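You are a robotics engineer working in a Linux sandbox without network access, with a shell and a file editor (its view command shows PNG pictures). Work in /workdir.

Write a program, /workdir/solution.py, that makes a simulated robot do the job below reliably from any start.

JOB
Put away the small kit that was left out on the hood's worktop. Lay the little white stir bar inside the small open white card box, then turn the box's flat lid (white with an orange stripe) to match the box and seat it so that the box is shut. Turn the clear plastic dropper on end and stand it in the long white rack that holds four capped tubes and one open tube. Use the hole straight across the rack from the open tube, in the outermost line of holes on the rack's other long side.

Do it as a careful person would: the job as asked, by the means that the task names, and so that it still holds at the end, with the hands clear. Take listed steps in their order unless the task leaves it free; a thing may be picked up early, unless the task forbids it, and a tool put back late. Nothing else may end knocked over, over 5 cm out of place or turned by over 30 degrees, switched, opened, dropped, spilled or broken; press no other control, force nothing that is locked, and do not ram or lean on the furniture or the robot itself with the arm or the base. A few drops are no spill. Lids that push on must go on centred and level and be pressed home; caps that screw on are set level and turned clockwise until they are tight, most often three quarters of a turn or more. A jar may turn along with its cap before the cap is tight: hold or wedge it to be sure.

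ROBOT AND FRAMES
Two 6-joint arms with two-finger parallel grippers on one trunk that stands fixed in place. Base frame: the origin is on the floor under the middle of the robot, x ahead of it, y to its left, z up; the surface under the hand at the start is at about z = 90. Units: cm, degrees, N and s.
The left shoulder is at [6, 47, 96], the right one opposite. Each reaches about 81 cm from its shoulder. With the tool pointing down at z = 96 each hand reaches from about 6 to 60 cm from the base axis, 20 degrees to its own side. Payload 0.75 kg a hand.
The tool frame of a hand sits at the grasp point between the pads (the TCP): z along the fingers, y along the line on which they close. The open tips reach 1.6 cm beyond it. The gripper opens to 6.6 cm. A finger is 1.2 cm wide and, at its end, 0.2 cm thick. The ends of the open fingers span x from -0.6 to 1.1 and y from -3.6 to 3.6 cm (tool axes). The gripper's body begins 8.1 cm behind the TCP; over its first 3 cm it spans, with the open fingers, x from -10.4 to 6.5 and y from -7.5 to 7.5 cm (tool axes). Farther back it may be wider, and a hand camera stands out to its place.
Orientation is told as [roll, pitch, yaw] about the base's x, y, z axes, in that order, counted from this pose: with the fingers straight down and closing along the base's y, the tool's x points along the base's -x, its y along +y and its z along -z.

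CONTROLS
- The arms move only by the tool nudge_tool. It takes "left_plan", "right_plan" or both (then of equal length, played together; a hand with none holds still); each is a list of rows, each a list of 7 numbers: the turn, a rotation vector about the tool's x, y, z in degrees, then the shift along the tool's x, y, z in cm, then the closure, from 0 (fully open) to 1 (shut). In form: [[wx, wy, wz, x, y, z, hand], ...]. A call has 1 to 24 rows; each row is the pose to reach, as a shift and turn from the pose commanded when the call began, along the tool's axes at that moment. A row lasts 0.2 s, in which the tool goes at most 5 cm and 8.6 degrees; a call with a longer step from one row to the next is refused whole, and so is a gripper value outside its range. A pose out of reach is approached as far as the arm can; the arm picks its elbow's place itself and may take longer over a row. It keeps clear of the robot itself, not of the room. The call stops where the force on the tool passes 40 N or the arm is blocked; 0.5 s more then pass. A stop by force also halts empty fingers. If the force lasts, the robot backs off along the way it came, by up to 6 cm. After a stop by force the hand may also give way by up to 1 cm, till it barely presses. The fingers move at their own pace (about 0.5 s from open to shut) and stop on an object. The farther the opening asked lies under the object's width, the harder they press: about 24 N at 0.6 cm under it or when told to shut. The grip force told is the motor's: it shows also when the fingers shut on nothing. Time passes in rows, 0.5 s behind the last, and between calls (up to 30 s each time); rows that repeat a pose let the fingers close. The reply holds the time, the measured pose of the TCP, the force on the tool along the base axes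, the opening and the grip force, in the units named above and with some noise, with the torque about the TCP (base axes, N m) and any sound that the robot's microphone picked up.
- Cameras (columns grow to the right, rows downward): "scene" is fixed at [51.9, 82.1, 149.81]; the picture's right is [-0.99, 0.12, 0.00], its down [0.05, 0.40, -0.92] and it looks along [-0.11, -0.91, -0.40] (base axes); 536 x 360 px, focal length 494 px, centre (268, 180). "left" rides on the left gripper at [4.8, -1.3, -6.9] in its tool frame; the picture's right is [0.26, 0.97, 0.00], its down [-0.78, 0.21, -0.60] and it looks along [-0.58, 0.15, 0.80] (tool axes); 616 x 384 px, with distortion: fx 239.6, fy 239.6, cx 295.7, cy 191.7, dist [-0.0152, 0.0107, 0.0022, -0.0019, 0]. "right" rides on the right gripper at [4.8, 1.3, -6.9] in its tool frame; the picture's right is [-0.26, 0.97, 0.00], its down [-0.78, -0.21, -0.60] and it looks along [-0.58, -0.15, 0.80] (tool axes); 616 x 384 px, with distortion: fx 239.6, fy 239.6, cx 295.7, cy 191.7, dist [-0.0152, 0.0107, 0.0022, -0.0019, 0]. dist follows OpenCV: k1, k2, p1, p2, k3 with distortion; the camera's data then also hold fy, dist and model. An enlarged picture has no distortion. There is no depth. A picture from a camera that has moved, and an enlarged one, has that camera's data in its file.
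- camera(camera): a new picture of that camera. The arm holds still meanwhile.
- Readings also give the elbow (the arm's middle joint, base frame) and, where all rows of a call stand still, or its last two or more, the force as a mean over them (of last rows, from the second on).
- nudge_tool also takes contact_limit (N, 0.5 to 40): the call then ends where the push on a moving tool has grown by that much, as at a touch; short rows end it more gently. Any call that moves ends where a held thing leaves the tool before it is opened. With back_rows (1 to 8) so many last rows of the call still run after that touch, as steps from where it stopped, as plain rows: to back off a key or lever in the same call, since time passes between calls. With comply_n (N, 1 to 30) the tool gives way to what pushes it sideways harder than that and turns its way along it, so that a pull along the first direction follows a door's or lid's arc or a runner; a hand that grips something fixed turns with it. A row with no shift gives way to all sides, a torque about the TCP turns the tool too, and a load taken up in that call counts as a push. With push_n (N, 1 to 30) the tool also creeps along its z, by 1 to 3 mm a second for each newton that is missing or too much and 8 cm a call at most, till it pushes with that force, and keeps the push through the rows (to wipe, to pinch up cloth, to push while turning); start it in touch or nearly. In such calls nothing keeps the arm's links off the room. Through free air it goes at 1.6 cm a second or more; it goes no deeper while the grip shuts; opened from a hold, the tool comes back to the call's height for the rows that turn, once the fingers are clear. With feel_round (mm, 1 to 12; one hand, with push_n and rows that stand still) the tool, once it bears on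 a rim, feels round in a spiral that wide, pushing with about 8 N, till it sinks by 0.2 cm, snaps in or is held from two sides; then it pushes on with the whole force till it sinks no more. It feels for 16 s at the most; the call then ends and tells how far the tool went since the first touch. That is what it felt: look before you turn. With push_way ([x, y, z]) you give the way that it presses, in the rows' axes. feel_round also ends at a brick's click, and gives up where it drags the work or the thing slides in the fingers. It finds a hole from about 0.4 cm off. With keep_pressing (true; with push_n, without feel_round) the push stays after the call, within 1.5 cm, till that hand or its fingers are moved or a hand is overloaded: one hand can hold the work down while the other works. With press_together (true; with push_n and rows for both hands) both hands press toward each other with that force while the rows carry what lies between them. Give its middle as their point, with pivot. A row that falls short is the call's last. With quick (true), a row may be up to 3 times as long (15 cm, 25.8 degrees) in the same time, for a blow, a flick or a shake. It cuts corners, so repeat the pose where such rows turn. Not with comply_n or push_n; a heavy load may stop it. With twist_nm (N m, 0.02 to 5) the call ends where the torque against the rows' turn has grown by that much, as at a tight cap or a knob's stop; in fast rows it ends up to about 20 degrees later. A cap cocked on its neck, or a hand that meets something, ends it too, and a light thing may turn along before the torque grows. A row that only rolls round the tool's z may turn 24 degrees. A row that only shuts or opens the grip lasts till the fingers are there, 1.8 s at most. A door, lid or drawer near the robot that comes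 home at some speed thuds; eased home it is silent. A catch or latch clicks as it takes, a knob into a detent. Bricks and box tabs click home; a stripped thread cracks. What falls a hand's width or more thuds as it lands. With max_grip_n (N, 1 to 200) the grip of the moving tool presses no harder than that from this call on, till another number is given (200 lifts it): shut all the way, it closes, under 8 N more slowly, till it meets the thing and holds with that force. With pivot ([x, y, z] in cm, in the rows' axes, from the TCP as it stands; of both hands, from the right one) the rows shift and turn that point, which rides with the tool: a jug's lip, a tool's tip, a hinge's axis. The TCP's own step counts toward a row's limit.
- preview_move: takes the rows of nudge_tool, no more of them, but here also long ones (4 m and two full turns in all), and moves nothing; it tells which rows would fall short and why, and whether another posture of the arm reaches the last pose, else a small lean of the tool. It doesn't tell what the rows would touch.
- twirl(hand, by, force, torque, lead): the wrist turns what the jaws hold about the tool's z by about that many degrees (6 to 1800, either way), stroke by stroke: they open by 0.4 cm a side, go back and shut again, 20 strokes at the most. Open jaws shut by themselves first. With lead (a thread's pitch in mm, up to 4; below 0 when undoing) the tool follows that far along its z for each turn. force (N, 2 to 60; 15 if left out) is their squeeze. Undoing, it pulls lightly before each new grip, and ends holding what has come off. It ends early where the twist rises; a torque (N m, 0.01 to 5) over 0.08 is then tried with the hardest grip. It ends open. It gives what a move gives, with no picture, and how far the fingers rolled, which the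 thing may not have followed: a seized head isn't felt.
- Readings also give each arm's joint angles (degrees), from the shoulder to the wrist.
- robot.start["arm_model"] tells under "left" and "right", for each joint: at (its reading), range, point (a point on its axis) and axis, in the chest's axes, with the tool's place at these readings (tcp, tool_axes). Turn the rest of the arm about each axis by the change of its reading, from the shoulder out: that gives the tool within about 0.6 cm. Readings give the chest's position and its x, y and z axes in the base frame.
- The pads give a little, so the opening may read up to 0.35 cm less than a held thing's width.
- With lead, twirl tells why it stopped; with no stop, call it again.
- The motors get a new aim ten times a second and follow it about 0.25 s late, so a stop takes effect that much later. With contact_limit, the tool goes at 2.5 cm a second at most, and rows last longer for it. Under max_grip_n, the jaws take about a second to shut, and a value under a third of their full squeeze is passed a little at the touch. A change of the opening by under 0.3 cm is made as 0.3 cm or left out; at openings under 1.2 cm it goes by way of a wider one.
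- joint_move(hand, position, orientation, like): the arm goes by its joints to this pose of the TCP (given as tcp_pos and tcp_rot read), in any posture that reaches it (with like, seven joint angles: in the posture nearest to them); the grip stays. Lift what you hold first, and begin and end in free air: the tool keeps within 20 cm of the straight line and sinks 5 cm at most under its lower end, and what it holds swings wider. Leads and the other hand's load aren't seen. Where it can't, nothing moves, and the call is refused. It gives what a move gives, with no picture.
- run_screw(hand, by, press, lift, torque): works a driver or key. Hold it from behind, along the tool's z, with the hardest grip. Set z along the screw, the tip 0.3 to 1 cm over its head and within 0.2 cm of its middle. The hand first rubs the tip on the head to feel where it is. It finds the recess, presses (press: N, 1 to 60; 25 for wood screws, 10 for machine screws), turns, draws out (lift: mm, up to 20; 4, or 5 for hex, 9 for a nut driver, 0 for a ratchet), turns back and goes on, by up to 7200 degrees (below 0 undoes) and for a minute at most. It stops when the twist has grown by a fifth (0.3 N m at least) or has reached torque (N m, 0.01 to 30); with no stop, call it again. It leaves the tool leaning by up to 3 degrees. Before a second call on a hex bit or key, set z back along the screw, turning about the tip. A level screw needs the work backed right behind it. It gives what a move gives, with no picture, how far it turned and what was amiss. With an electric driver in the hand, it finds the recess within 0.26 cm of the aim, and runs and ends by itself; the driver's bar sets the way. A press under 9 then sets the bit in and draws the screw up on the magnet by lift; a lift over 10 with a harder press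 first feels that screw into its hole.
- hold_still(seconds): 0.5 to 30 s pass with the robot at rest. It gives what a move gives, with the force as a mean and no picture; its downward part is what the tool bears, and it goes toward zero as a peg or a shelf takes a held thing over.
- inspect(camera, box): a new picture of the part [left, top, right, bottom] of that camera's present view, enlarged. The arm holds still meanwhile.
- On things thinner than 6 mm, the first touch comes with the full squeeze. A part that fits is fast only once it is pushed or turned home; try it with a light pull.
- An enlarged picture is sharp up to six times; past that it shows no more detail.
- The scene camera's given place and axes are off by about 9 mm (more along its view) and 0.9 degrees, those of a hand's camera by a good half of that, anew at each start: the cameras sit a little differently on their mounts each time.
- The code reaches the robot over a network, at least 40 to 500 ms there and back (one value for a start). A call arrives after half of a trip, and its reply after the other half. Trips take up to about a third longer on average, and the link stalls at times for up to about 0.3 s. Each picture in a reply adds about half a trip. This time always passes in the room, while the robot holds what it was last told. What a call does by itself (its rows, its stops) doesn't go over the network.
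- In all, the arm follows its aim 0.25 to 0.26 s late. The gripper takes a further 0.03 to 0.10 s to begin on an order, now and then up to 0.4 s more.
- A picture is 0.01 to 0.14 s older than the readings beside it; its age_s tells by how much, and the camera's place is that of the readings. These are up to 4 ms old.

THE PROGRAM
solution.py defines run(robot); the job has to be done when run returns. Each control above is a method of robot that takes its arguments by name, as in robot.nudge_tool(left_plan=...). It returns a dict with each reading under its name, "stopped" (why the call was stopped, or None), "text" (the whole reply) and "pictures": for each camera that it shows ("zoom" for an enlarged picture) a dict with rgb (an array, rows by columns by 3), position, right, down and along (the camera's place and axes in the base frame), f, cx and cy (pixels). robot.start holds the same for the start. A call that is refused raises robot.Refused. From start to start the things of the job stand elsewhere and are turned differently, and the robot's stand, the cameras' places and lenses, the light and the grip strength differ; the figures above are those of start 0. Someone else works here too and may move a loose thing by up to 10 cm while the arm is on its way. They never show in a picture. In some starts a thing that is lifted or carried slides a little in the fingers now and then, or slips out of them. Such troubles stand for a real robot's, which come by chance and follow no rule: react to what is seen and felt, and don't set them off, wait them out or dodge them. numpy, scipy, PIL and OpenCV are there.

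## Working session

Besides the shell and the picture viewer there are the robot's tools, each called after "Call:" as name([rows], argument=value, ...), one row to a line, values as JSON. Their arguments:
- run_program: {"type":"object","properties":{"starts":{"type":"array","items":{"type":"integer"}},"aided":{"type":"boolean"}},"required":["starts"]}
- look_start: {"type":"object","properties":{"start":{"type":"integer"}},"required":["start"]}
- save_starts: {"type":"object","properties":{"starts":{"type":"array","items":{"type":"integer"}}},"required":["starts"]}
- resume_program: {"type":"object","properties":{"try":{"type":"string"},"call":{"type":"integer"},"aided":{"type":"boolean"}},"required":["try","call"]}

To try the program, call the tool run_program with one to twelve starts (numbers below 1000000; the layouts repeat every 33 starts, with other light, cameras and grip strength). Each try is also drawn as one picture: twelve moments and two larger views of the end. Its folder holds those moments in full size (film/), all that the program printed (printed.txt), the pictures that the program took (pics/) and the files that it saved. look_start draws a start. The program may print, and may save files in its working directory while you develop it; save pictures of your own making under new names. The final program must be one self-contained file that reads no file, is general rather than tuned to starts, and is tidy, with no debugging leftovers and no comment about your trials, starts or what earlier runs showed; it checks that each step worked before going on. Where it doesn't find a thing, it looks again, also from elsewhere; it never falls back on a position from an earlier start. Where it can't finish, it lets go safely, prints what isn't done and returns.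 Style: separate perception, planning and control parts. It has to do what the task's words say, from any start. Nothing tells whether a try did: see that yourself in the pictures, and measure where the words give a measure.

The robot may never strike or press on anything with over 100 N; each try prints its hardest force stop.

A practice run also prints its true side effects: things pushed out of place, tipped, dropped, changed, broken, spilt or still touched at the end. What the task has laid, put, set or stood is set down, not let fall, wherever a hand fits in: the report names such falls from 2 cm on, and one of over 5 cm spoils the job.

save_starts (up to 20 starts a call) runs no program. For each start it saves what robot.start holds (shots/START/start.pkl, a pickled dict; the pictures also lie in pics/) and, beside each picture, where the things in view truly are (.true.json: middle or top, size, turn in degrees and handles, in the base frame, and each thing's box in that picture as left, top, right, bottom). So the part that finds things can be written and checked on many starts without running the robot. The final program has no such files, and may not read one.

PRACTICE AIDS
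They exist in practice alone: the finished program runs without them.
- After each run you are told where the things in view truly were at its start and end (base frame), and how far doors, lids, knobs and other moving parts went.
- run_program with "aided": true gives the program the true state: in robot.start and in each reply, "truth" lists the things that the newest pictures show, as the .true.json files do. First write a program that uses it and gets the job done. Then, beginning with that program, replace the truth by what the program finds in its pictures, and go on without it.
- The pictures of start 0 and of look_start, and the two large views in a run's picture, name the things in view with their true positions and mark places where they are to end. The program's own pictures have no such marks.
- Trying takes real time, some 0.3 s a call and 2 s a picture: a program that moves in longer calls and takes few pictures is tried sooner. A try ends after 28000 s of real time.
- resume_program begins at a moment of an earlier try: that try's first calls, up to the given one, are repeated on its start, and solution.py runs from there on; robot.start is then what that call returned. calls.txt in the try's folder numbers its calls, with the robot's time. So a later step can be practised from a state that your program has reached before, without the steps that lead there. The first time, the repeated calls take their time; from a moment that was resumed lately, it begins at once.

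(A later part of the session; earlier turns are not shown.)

View /tmp/sheet.png

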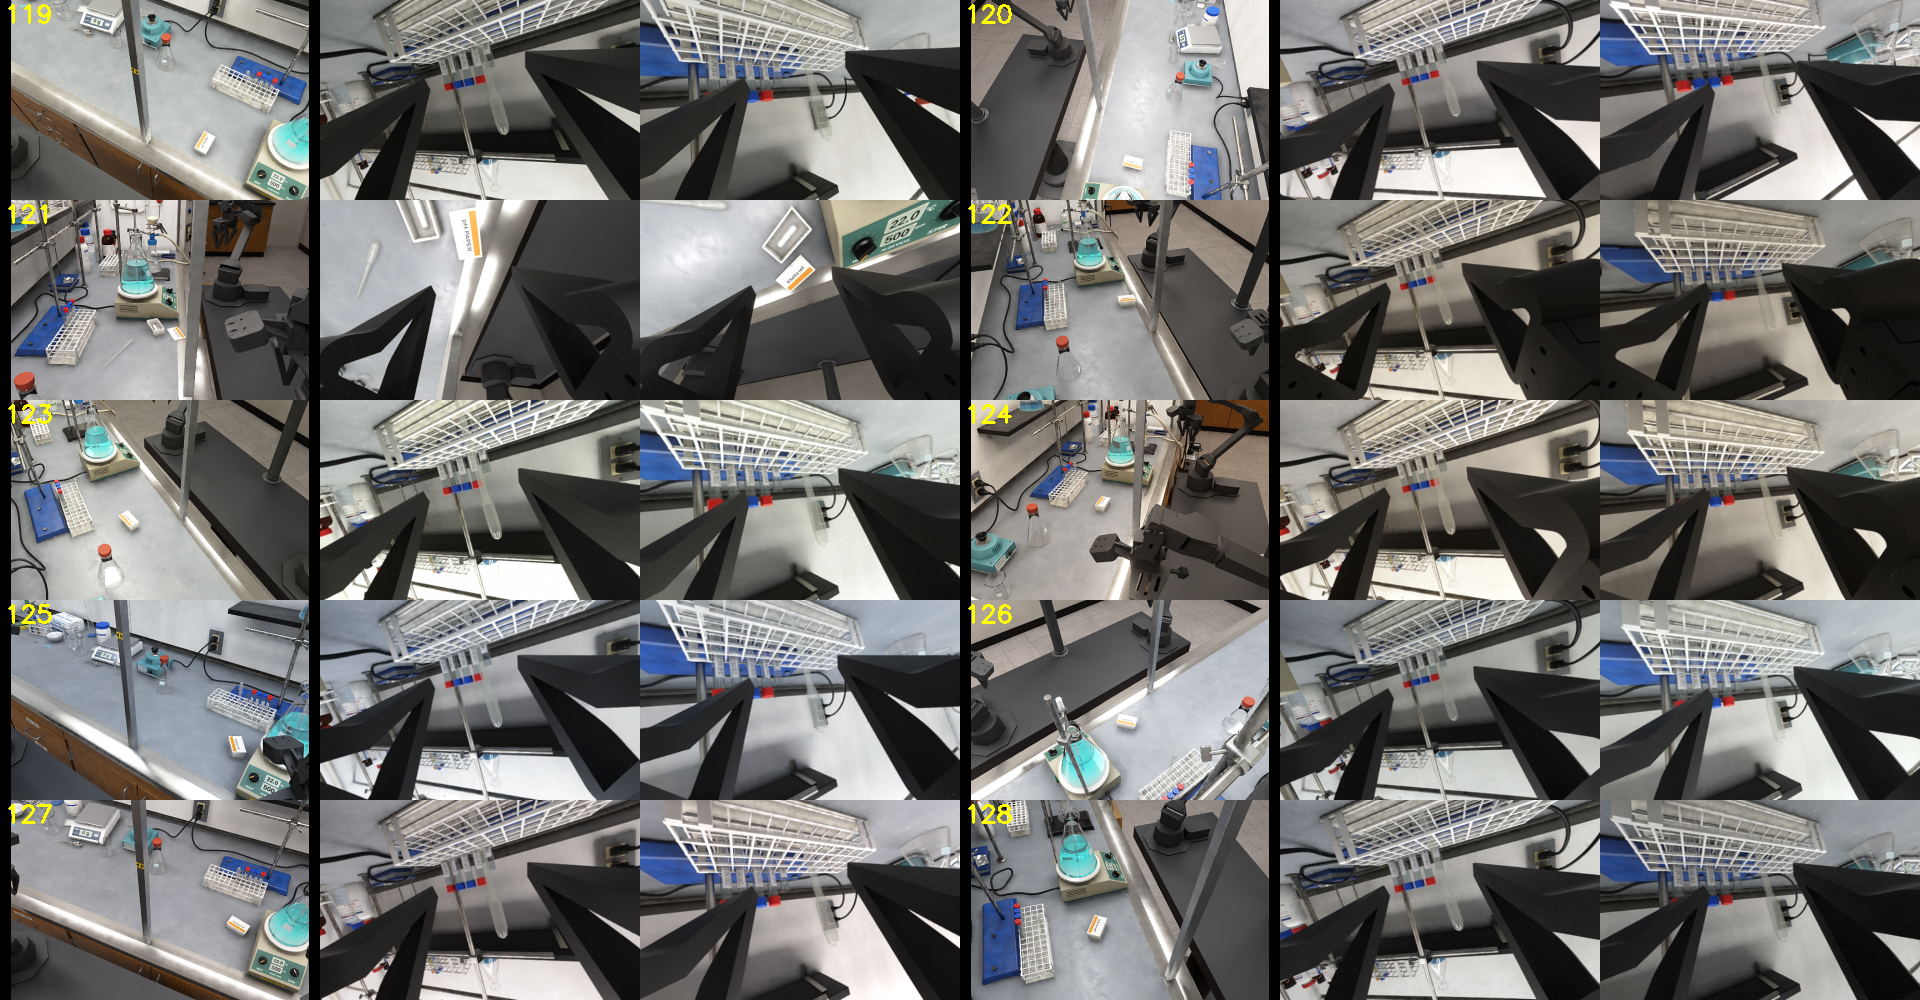

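View /workdir/runs/053_start121/film.png

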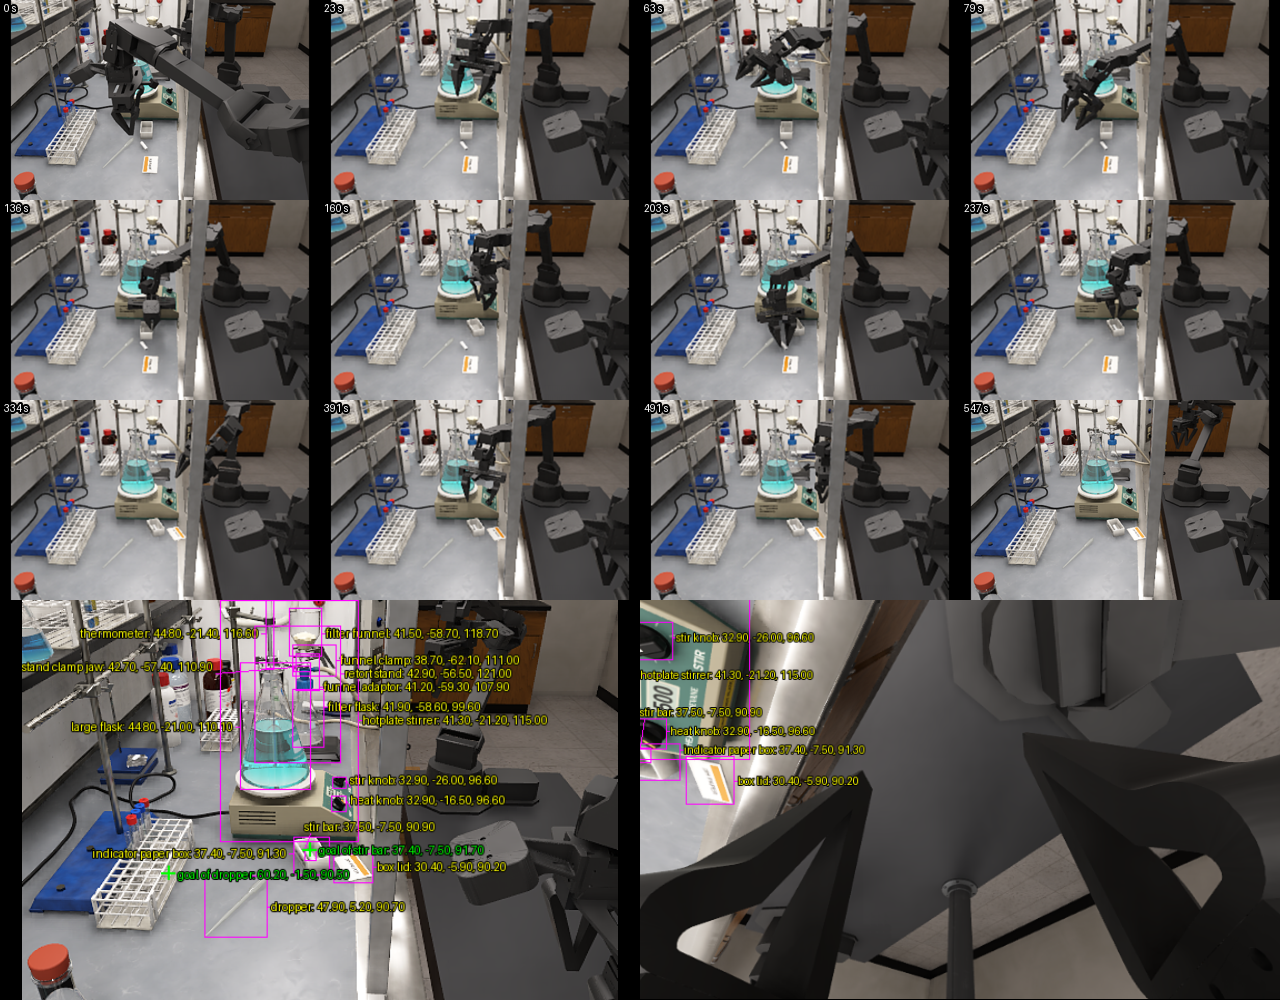

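```bash
cd /workdir; cat src/p5_planning.py
```

```text
# ----------------------------------------------------------------------------------------------
# Planning: free space, ways through it, and the choice of looks, grips and places
# ----------------------------------------------------------------------------------------------

SWING = np.array([0.9, 0.9, 0.6, 0.25, 0.35, 0.15])     # cm of travel to a degree of each joint
FOLDED, HALF_FOLDED = (-45, 115, 0, 110), (-22, 102, 0, 100)
APPROACH = 3.5

# Balls (x, y, z, radius) round the gripper's rail, its two cameras and the wrist.
PALM = np.array([(0, y, -10.0, 2.3) for y in (-5.6, -2.8, 0, 2.8, 5.6)]
                + [(-8.1, 0, -10.4, 3.0), (-4.5, 0, -11.5, 2.2), (5.2, 1.4, -8, 1.6),
                   (5.2, -1.4, -8, 1.6), (3.2, 0, -9.8, 2.0)]
                + [(0, 0, z, 3.5) for z in (-13.5, -17, -20)])


def finger(opening, side, z=(1.6, 1.1, 0.6, 0.1, -0.4, -1.0, -1.8, -2.7, -3.7, -5.0, -6.5)):
    """Points on the four long edges of one finger."""
    z = np.asarray(z)
    back, front, thick = (np.interp(z, [-6.5, -3.7, -1.0, 1.6], values) for values in
                          ([-2.4, -2.1, -1.1, -0.2], [2.4, 1.9, 1.35, 0.8], [3.3, 2.5, 1.35, 0.2]))
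    return np.concatenate([np.c_[x, side * (opening / 2 + y), z]
                           for x in (back, front) for y in (0 * z, thick)])


class Space:
    """Where one arm may be, given the solids, the gripper's opening and the points of a load.

    The `floor` is the height over the worktop that the fingers and the load have to keep.
    """
    GAP = 1.3
    TOUCHING, OVER_LOOSE_THINGS = -1.0, 2.0

    def __init__(self, kinematics, solids, floor, opening, load=np.zeros((0, 3))):
        self.kinematics, self.solids, self.floor = kinematics, solids, floor
        self.outlines = [finger(opening, -1), finger(opening, 1), load]
        points = np.concatenate(self.outlines)
        self.balls = np.r_[PALM, np.c_[points, np.zeros(len(points))]]

    def gaps(self, q):
        """For each posture, the arm's gap to the floor and its gap to the nearest solid."""
        elbow, fore, tool = self.kinematics.chain(q)
        links = [(fore[:, :3, 3], elbow, 3.3), (elbow, self.kinematics.shoulder + 0 * elbow, 3.8)]
        points = np.concatenate([apply(tool, self.balls[:, :3])] + [
            np.linspace(start, end, 9, endpoint=False, axis=1) for start, end, _ in links], 1)
        radii = np.r_[self.balls[:, 3], np.repeat([radius for *_, radius in links], 9)]
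        floor = TABLE + np.where(radii > 0, radii + max(self.floor, 0.6), self.floor)
        return np.c_[(points[..., 2] - floor).min(1),
                     np.min([(solid.distance(points) - radii).min(1) for solid in self.solids], axis=0)]

    def clearance(self, q):
        return self.gaps(q).min(1)

    def exposure(self, tools):
        """How bad a fall of the load would be: worse from higher up, and onto other things."""
        if not len(self.outlines[2]):
            return np.zeros(tools.shape[:-2])
        points = apply(tools, self.outlines[2][::3])
        below = points * [1, 1, 0] + (TABLE + 0.1) * UP
        over = np.min([solid.distance(below) for solid in self.solids], axis=0) < 0.5
        return 0.3 * (points[..., 2].min(-1) - TABLE) + 3 * over.mean(-1)

    def strain(self, q):
        """How near postures are to a limit or a singularity; infinite if too near."""
        bend = q[..., 2] - self.kinematics.crank
        room = np.stack([(bend - 20) / 18, (q[..., 4] - 15) / 15, (121 - q[..., 4]) / 10,
                         (155 - abs(q[..., 3])) / 45, (166 - abs(q[..., 5])) / 20,
                         (66 - q[..., 1]) / 8, (150 - q[..., 2]) / 15], -1)
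        cost = (np.maximum(1 - room, 0) ** 2) @ [3.0, 1.5, 1.0, 1.0, 1.0, 1.0, 1.0]
        return np.where((room > 0).all(-1), cost, np.inf)

    def rank(self, tools, backs, costs, near, count=1):
        """The cheapest tool poses that can be reached in a line from `backs` behind them."""
        backs = np.broadcast_to(backs, (len(tools), 3))
        q = self.kinematics.solve(shifted(tools[:, None], [[0], [0.2], [0.5], [1]] * backs[:, None]))
        costs = (costs + self.strain(q).max(1) + 0.003 * (abs(q[:, -1] - near) @ SWING)
                 + np.where(abs(np.diff(q, axis=1)).max((1, 2)) < 30, 0, np.inf))
        order = [i for i in np.argsort(costs) if np.isfinite(costs[i])]
        found = []
        for first in range(0, len(order), 100):
            batch = order[first:first + 100]
            if len(found) >= count and costs[batch[0]] > found[count - 1][0]:
                break
            gap = self.clearance(q[batch].reshape(-1, 6)).reshape(len(batch), -1).min(1)
            found += [(costs[i] + 4 * max(0.5 - g, 0) ** 2, i) for i, g in zip(batch, gap) if g > 0]
            found.sort()
        return found[:count]

    def route(self, start, goal):
        """Postures from start to goal with free straight moves between them, or None."""
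        ends = np.array([start, goal])
        tools = self.kinematics.forward(ends)
        raised = self.kinematics.solve(np.concatenate(
            [shifted(tools, d * way) for d in (2, 4, 8, 13) for way in (UP, -tools[:, :3, 2])]))
        aside = self.kinematics.solve(np.concatenate(
            [shifted(tools, d * way) for d in (8, 13) for way in turn(2, np.arange(0, 360, 20))[:, :, 0]]))
        folded = np.array([[waist, *fold, roll] for waist in np.linspace(start[0], goal[0], 3)
                           for fold in (FOLDED, HALF_FOLDED) for roll in ends[:, 5]])
        rng = np.random.default_rng(0)
        mixed = start + rng.uniform(-0.1, 1.1, (900, 6)) * (goal - start)
        mixed += rng.uniform(0.1, 1, (900, 1)) * rng.normal([0, -18, 18, 0, 0, 0],
                                                            [12, 14, 18, 20, 18, 30], (900, 6))
        for extra in (raised, np.r_[raised, folded, mixed[:60]], np.r_[raised, folded, aside, mixed[60:300]],
                      np.r_[raised, folded, aside, mixed[300:]]):
            extra = extra[np.isfinite(self.strain(extra))]
            way = self.connect(np.r_[ends, extra[self.clearance(extra) > self.GAP]])
            if way is not None:
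                return way
        return None

    def low_route(self, start, goal, count=400):
        """A way of two straight legs on which the load is least exposed, or None."""
        ends, rng = np.array([start, goal]), np.random.default_rng(0)
        first, last = self.kinematics.forward(ends)
        part = rng.uniform(0.0, 0.9, (count, 1))
        rotation = self.kinematics.forward(start + part * (goal - start))[:, :3, :3]
        upward = unit(np.einsum("nij,nj->ni", rotation, (1 - part) * first[2, :3] + part * last[2, :3]))
        righting = unit(np.cross(upward, UP)) * np.degrees(np.arccos(np.clip(upward[:, 2:], -1, 1)))
        vias = pose(from_rotvec(righting) @ rotation, (1 - part) * first[:3, 3] + part * last[:3, 3]
                    + rng.uniform(0, 1, (count, 1)) * rng.normal([0, 0, 1.5], [7, 7, 2], (count, 3)))
        along = np.linspace(0, 1, 9)[1:, None, None]
        tools = np.concatenate([displaced(first, along * difference(vias, first)),
                                displaced(vias, along * difference(last, vias))])
        q = np.concatenate([np.tile(start, (1, count, 1)), self.kinematics.solve(tools)])
        steps = abs(np.diff(q, axis=0))
        costs = ((steps @ SWING) * (1 + self.exposure(tools))).sum(0) + 40 * self.strain(q[1:]).max(0) ** 2
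        costs = np.where((steps < 25).all((0, 2)), costs, np.inf)
        for i in np.argsort(costs)[:np.isfinite(costs).sum()]:
            if self.passable(np.linspace(q[:-1, i], q[1:, i], 3, axis=1).reshape(-1, 6), ends):
                return q[:, i]
        return None

    def passable(self, q, ends):
        """Whether these postures keep their distance, which may be less near the ends of their way."""
        places = self.kinematics.forward(ends)[:, :3, 3]
        away = np.linalg.norm(self.kinematics.forward(q)[:, None, :3, 3] - places, axis=2)
        needed = np.minimum(self.GAP, (self.gaps(ends) - 0.3 + [0.3, 0.15] * away[..., None]).min(1))
        return all((self.gaps(q[::step]) > needed[::step]).all() for step in (7, 1))

    def connect(self, nodes):
        """The shortest free way through the nodes from the first to the second, or None."""
        lengths = np.linalg.norm((nodes[:, None] - nodes) * SWING, axis=2)
        lengths = lengths * (1 + lengths / 150) + 6.0

        def free(a, b):
            count = 2 + int(abs(nodes[a] - nodes[b]) @ SWING)
            return self.passable(np.linspace(nodes[a], nodes[b], count), nodes[:2])

        checked = set()
        for _ in range(500):
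            distance, before = dijkstra(lengths, indices=0, return_predecessors=True)
            if not np.isfinite(distance[1]):
                break
            way = [1]
            while way[0] != 0:
                way.insert(0, before[way[0]])
            for a, b in zip(way, way[1:]):
                if (a, b) not in checked and not free(a, b):
                    lengths[a, b] = lengths[b, a] = np.inf
                    break
                checked.add((a, b))
            else:
                return nodes[way]
        return None


def best_look(space, lens, tools, costs, points, near):
    """The posture, among these tool poses, from which the hand camera best sees the points."""
    lens = lens.without(space.outlines)
    lens.free = cv2.erode(lens.free, np.ones((15, 15)), borderValue=0)
    hidden = 1 - lens.shows(apply(inverse(tools), points)).mean(1)
    eyes, centre = apply(tools, lens.eye[None])[:, 0], points.mean(0)
    sight = np.linspace(eyes, centre + 0 * eyes, 10, axis=1)[:, :-2]
    blocked = np.min([s.distance(sight).min(1) + s.margin for s in space.solids], axis=0) < 0.5
    slant = np.degrees(np.arccos(unit(eyes - centre)[:, 2]))
    costs = costs + 10 * hidden + 5 * blocked + (slant / 35) ** 2 + (slant / 54) ** 8 + space.exposure(tools)
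    found = space.rank(tools, -1.2 * UP, costs, near)
    if not found:
        raise Trouble("no place to look from can be reached")
    return space.kinematics.solve(tools[found[0][1]])


def plan_look(space, lens, points, near, distance, avoid=()):
    """A posture for a look at the points from about that distance, unlike those to avoid."""
    centre = points.mean(0)
    outward = heading(centre - space.kinematics.shoulder)
    swing, lean, spin, ahead, aside, scale = grid(
        [-30, 0, 30], [0, 12, 24, 36, 48], np.arange(-150, 151, 30), [-0.15, -0.35],
        [-0.6, -0.1, 0.4], [0.8, 1.0, 1.3]).T
    rotation = turn(2, outward + swing) @ turn(1, -lean) @ turn(2, spin) @ DOWN
    target = lens.eye + distance * scale[:, None] * unit(np.c_[ahead, aside, np.ones_like(ahead)])
    tools = pose(rotation, centre - (rotation @ target[..., None])[..., 0])
    wrists, costs = space.kinematics.solve(tools)[:, 3:], 3 * np.log(scale) ** 2
    for other in avoid:
        costs = costs + 1.5 * np.exp(-(np.linalg.norm(wrists - other[3:], axis=1) / 40) ** 2)
    return best_look(space, lens, tools, costs, points, near)


def plan_hover(space, lens, points, goal, here):
    """A posture close to the tool pose `goal`, and turned like it, for a last look at the points."""
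    ahead, aside, back, rise = grid([-9, -7, -5, -3, -1.5, 0, 1.5], [-8, -6, -4, -2, 0, 2, 4, 6, 8],
                                    [0, 3, 6, 9], [0.5, 2, 4, 7]).T
    shifts = np.c_[ahead, aside, -back] @ goal[:3, :3].T + rise[:, None] * UP
    tools = shifted(goal, shifts)
    costs = 0.3 * np.linalg.norm(shifts, axis=1)
    if len(space.outlines[2]):
        costs += 0.15 * np.linalg.norm((tools - here)[:, :3, 3], axis=1)
    return best_look(space, lens, tools, costs, points, space.kinematics.solve(goal))


def plan_profile(space, mouth, side, near):
    """A low posture to one side of a hole, from which the hand camera sees what stands in it."""
    swing, dip, back, rise = grid([6, 12, 18, 24, 30], [25, 35, 45], [7, 9, 12], [2, 4, 6]).T
    outward = heading(mouth - space.kinematics.shoulder)
    rotation = turn(2, outward / 2 + side * swing) @ turn(1, dip - 90) @ DOWN
    tools = pose(rotation, mouth + rise[:, None] * UP - back[:, None] * rotation[:, :, 2])
    found = space.rank(tools, -1.2 * UP, 0.1 * (back + rise - swing) + 0.03 * dip, near)
    if not found:
        raise Trouble("no place to look at the rack from can be reached")
    return space.kinematics.solve(tools[found[0][1]])


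def downward(tools):
    """The steepest way down that stays in the plane between the fingers."""
    across = tools[..., :3, 1]
    return unit(across * across[..., 2:] - UP)


class Grasp:
    """The ways to pinch a thing across the x of one of its seats, with the fingertips down at it.

    The tool leans along the seat (with its camera uppermost where positive) and rolls round it.
    """

    def __init__(self, widths, opening, force, seats, seat_costs, height, lean, roll, lift=3.6):
        self.widths, self.opening, self.force, self.lift = widths, opening, force, lift
        self.on_worktop = not seats[:, 2, 3].any()
        spin, lean, roll = grid([0, 180], np.arange(-lean, lean + 1, 6), np.arange(-roll, roll + 1, 6)).T
        grips = pose(turn(2, spin) @ turn(0, roll) @ turn(1, lean) @ DOWN, height * UP) @ pose(None, -TIPS)
        lowest = apply(grips, np.r_[finger(opening, -1), finger(opening, 1)])[..., 2].min(1)
        way = downward(grips)
        self.grips = (seats[:, None] @ shifted(grips, way * lowest[:, None] / -way[:, 2:])).reshape(-1, 4, 4)
        self.costs = np.add.outer(seat_costs, (lean / 45) ** 2 + (roll / 12) ** 2).ravel()


def along(*places):
    return pose(None, np.outer(places, X))


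WALLS = np.array([pose(turn(2, heading(half)), middle - BOX.WALL / 2 * out + 1.6 * UP)
                  for middle, half, out in sides(*BOX.size[:2])])
GRASPS = {
    BAR: Grasp((0.6, 1.15), 2.1, 14.0, along(0), [0], 0.5, 42, 30),
    LID: Grasp((3.8, 4.3), 5.4, 14.0, along(0, -0.8, 0.8, -1.6, 1.6), [0, 0.3, 0.3, 1.1, 1.1], 0.15, 48, 0),
    DROPPER: Grasp((0.25, 0.85), 1.7, 12.0, along(1.3, 0.2, -1.0, -2.2, 2.8, 4.2),
                   [0, 0.1, 0.3, 0.5, 0.5, 1], 0.5, 42, 30),
    BOX: Grasp((0.12, 0.55), 1.3, 6.0, WALLS, [0, 0, 0, 0], 0.0, 42, 6, lift=1.4),
}
PRESSES = Grasp((0, 0), 0.0, 0.0, pose(turn(2, np.arange(0, 180, 30))), np.zeros(6), 0.0, 48, 12)


class Place:
    """Where a thing is to be put: in or on its `host`, which it nears from `rise` cm above."""
    host, rise, steps, bears, release = None, 1.7, (0.6,), True, 1.0

    def tools(self, world, grips):
        """For each grip, tool poses that hold the thing in place, and their costs."""
        raise NotImplementedError

    def landmarks(self, world):
        return apply(world.pose(BOX), grid([-4, 0, 4], [-2.5, 0, 2.5], [1.5, 2.7]))

    def resting(self, world, T):
        """Where a thing that is let go in pose T comes to lie."""
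        return levelled(T)

    def retreat(self, tool):
        return -APPROACH * downward(tool)


class InBox(Place):
    """The bar, as low in the box as the fingers fit."""
    host, rise, steps, bears, release = BOX, 3.6, (2.2, 1.2, 0.0), False, 0.4

    def resting(self, world, T):
        return None

    def tools(self, world, grips):
        yaw, pitch, roll = grid([-20, 0, 20, 160, 180, 200], [-12, 0, 12], np.arange(-48, 49, 8)).T
        goals = pose(turn(2, yaw) @ turn(1, pitch) @ turn(0, roll)) @ inverse(BAR.axis)
        tools = goals @ grips[:, None]
        steps = np.arange(1.6, -2.0, -0.2)
        points = apply(tools, np.concatenate([finger(BAR.size[1] + 0.4, side, steps) for side in (-1, 1)]))
        outside = (abs(points[..., :2]) > np.array(BOX.size[:2]) / 2 - BOX.WALL - 0.15).any(-1)
        needed = (np.where(outside, BOX.size[2] + 0.1, BOX.WALL + 0.1) - points[..., 2]).max(-1)
        resting = BOX.WALL + BAR.size[2] / 2
        height = np.maximum(needed, resting + 0.15 + 1.5 * abs(np.sin(np.radians(pitch))))
        costs = 2 * (height - resting) ** 2 + (wrap(yaw, 180) / 30) ** 2 + (pitch / 20) ** 2
        return (world.pose(BOX) @ shifted(tools, height[..., None] * UP),
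                np.where(height - resting < 1.8, costs, np.inf))


class OnBox(Place):
    """The lid on the box: level, or at need leaning on one side of the rim."""
    host, rise, steps, release = BOX, 1.5, (0.5,), 1.2

    def resting(self, world, T):
        return levelled(T, BOX.size[2])

    def tools(self, world, grips):
        yaw, pitch, roll = grid([0, 180], [-6, 0, 6], np.arange(-18, 19, 3)).T
        pivot = np.c_[np.sign(pitch) * BOX.size[0] / 2, -np.sign(roll) * BOX.size[1] / 2, 0 * yaw]
        goals = (pose(turn(2, yaw), BOX.size[2] * UP) @ pose(turn(1, pitch) @ turn(0, roll), pivot)
                 @ pose(None, -pivot))
        tools = world.pose(BOX) @ goals @ grips[:, None]
        return tools, np.broadcast_to(0.6 * (abs(roll) + abs(pitch)), tools.shape[:2])


class InRack(Place):
    """The dropper, tip down, in the outermost hole across from the open tube.

    It is laid into one corner of the hole and inclined a little, the way that the fingers open,
    so that it comes to rest without a jolt that would make its tip skid.
    """
    host, rise, steps, release = RACK, 6.7, (6.0, 4.2, 2.7, 0.7), 2.8
    CORNER, INCLINE = np.array([-0.33, -0.45, 0.0]), np.array([-3.4, -0.5, 0.0])

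    def landmarks(self, world):
        return world.hole(RACK.size[2]) + grid([-4, 0, 4], [-1, 3], [0]) @ world.pose(RACK)[:3, :3].T

    def resting(self, world, T):
        return None

    def retreat(self, tool):
        return -5.0 * tool[:3, 2]

    def corner(self, world):
        return world.pose(RACK)[:3, :3] @ self.CORNER

    def tools(self, world, grips):
        upright = (pose(from_rotvec(np.cross(UP, world.pose(RACK)[:3, :3] @ self.INCLINE)), world.hole())
                   @ pose(turn(2, np.arange(0, 360, 6)) @ turn(1, 90), DROPPER.TIP * UP))
        tools = upright @ inverse(DROPPER.axis) @ grips[:, None]
        dip, camera_below = np.degrees(np.arcsin(-tools[..., 2, 2])), tools[..., 2, 0] < 0
        over = apply(tools, finger(0.0, 1))[..., 2].min(-1) - TABLE - RACK.size[2]
        costs = ((dip - 40) / 15) ** 2 + 2 * np.maximum(1.6 - over, 0) ** 2
        return tools, np.where(camera_below & (dip > 5), costs, np.inf)


class OnTable(Place):
    """Any of these poses on the worktop; a round thing may be rolled about its axis."""

    def __init__(self, shape, spots, costs):
        rolls = np.arange(-24, 25, 12) if isinstance(shape, Rod) else np.zeros(1)
        axis = getattr(shape, "axis", np.eye(4))
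        self.spots = (spots[:, None] @ axis @ pose(turn(0, rolls)) @ inverse(axis)).reshape(-1, 4, 4)
        self.costs = np.repeat(costs, len(rolls))

    def tools(self, world, grips):
        tools = self.spots @ grips[:, None]
        return tools, self.costs + (np.degrees(np.arcsin(tools[..., 2, 1])) / 12) ** 2


class Planner:
    """Chooses grips and places in the world as it is known."""

    def __init__(self, kinematics, world):
        self.kinematics, self.world = kinematics, world

    def space(self, opening, *but):
        return Space(self.kinematics, self.world.solids(*but), Space.TOUCHING, opening)

    def placing(self, shape, place, grip, near, stay=None):
        """The cheapest tool pose that puts the thing in its place: (cost, pose), or (inf, None)."""
        (tools,), (costs,) = place.tools(self.world, grip[None])
        if stay is not None:
            costs = costs + 0.1 * np.linalg.norm(difference(tools, stay)[:, 3:], axis=1)
        space = self.space(GRASPS[shape].widths[1] + 0.65, shape, None if place.host is RACK else place.host)
        found = space.rank(tools, place.rise * UP, costs, near)
        return (found[0][0], tools[found[0][1]]) if found else (np.inf, None)

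    def transfers(self, shape, sources, source_costs, place, near, count=1):
        """The cheapest ways from one of these poses to the place: (cost, source, grip) each."""
        grasp = GRASPS[shape]
        space = self.space(grasp.opening, shape, BOX if self.world.aboard(shape) else None)
        at_least = np.concatenate([
            (costs + space.strain(self.kinematics.solve(tools))).min(1)
            for tools, costs in (place.tools(self.world, part) for part in np.array_split(grasp.grips, 20))])
        useful = np.argsort(grasp.costs + at_least)[:40 + 2000 // len(sources)]
        picks, at_least = (sources[:, None] @ grasp.grips[useful]).reshape(-1, 4, 4), at_least[useful]
        found = space.rank(picks, -APPROACH * downward(picks),
                           (source_costs[:, None] + grasp.costs[useful] + at_least).ravel(), near,
                           150 + 6 * count)
        ways, extra = {}, {}
        for cost, i in found:
            source, k = divmod(i, len(useful))
            if len(ways) >= count and cost > sorted(ways.values())[count - 1][0]:
                break
            if k not in extra:
                extra[k] = self.placing(shape, place, grasp.grips[useful[k]], near)[0] - at_least[k]
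            if cost + extra[k] < ways.get(source, (np.inf,))[0]:
                ways[source] = (cost + extra[k], source, useful[k])
        return sorted(ways.values())[:count]

    def transfer(self, shape, place, near):
        """The cost of taking a thing from where it is to the place, and the grip: or (inf, None)."""
        ways = self.transfers(shape, self.world.pose(shape)[None], np.zeros(1), place, near)
        return (ways[0][0], GRASPS[shape].grips[ways[0][2]]) if ways else (np.inf, None)

    def regrip(self, leaning, near):
        """The leaning dropper's pose, spun about its axis, and a grip that stands it upright; or None."""
        spun = leaning @ DROPPER.axis @ pose(turn(0, np.arange(0, 360, 15))) @ inverse(DROPPER.axis)
        ways = self.transfers(DROPPER, spun, np.zeros(len(spun)), InRack(), near)
        return (spun[ways[0][1]], GRASPS[DROPPER].grips[ways[0][2]] @ pose(None, 0.4 * UP)) if ways else None

    def gap(self, shape, poses):
        """How far the thing would be from all else in each of these poses."""
        points = apply(poses, shape.cloud())
        return np.min([solid.distance(points).min(-1) for solid in self.world.solids(shape)], axis=0)

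    def free_spots(self, shape):
        """Level poses on the worktop where the thing lies well clear of all else, and their costs."""
        (x0, y0), (x1, y1) = self.world.hood.area()
        spots = flat(*grid(np.arange(x0 + 3, x1, 3), np.arange(y0 + 3, y1 - 6, 3), np.arange(0, 360, 15)).T)
        gap = self.gap(shape, spots)
        return spots[gap > 1.5], 0.4 * np.maximum(4.5 - gap[gap > 1.5], 0)

    def stopover(self, shape, place, near):
        """Spots on the worktop from which a second grip takes the thing to its place, or None."""
        spots, costs = self.free_spots(shape)
        ways = self.transfers(shape, spots, costs, place, near, 120)
        if not ways:
            return None
        costs, sources, _ = zip(*ways)
        return OnTable(shape, spots[list(sources)], np.array(costs))

    def lid_drag(self, near):
        """Tool poses between which shut fingertips draw the lid to where it can be taken, or None."""
        lying, space = self.world.pose(LID), self.space(0.0, LID)
        distance, bearing = grid([2.5, 4.0, 6.0, 9.0], np.arange(0, 360, 30)).T
        shifts = distance[:, None] * turn(2, bearing)[:, :, 0]
        ways = shifted(levelled(lying), np.linspace(0, shifts, 7))
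        gaps = self.gap(LID, ways)
        usable = np.flatnonzero((gaps[-1] > 1.0) & (gaps > np.minimum(gaps[0] - 0.1, 0.5)).all(0))
        costs = 0.2 * distance + 0.4 * np.maximum(4.5 - gaps[-1], 0) - 8 * unit(shifts) @ lying[:3, 2]
        low_part = np.r_[np.clip(-6 * lying[2, :2], -1, 1) * [1.2, 0.5], LID.size[2]]
        starts = shifted(PRESSES.grips, apply(lying, low_part))
        sinking = (apply(lying, low_part)[2] - TABLE - LID.size[2]) * UP
        if not len(usable):
            return None
        for _, source, _ in self.transfers(LID, ways[-1, usable], costs[usable], OnBox(), near, 8):
            ends = shifted(starts, shifts[usable[source]] - sinking)
            q = self.kinematics.solve(ends)
            efforts = np.where(space.clearance(q) > 0, PRESSES.costs + space.strain(q), np.inf)
            found = space.rank(starts, APPROACH * UP, efforts, near)
            if found:
                return starts[found[0][1]], ends[found[0][1]]
        return None

    def box_shift(self, home, steps, near):
        """A small shift of the box that eases these (shape, place) steps enough, or None."""
        def cost(T, shape, place):
            trial = copy.copy(self.world)
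            trial.stays = {**self.world.stays, BOX: Stay(BOX, T)}
            if shape is LID:
                trial.stays.pop(BAR, None)
            return min(Planner(self.kinematics, trial).transfer(shape, place, near)[0], 40.0)

        now = self.world.pose(BOX)
        present = [cost(now, *step) for step in steps]
        if present[-1] < 3.5 and present[0] < 7:
            return None
        distance, bearing, yaw = grid([1.8, 3.6], np.arange(0, 360, 30), [-20, 0, 20]).T
        spots = pose(turn(2, yaw) @ home[:3, :3], home[:3, 3] + distance[:, None] * turn(2, bearing)[:, :, 0])
        costs = 0.3 * distance + 0.02 * abs(yaw) + np.where(self.gap(BOX, spots) > 0.4, 0, np.inf)
        for step, count in zip(steps[::-1], (len(spots), 10)):
            kept = [i for i in np.argsort(costs)[:count] if np.isfinite(costs[i])]
            spots, costs = spots[kept], costs[kept] + [cost(T, *step) for T in spots[kept]]
        place = OnTable(BOX, spots, costs) if len(spots) else None
        return place if place and self.transfer(BOX, place, near)[0] + 1.0 < sum(present) else None
```

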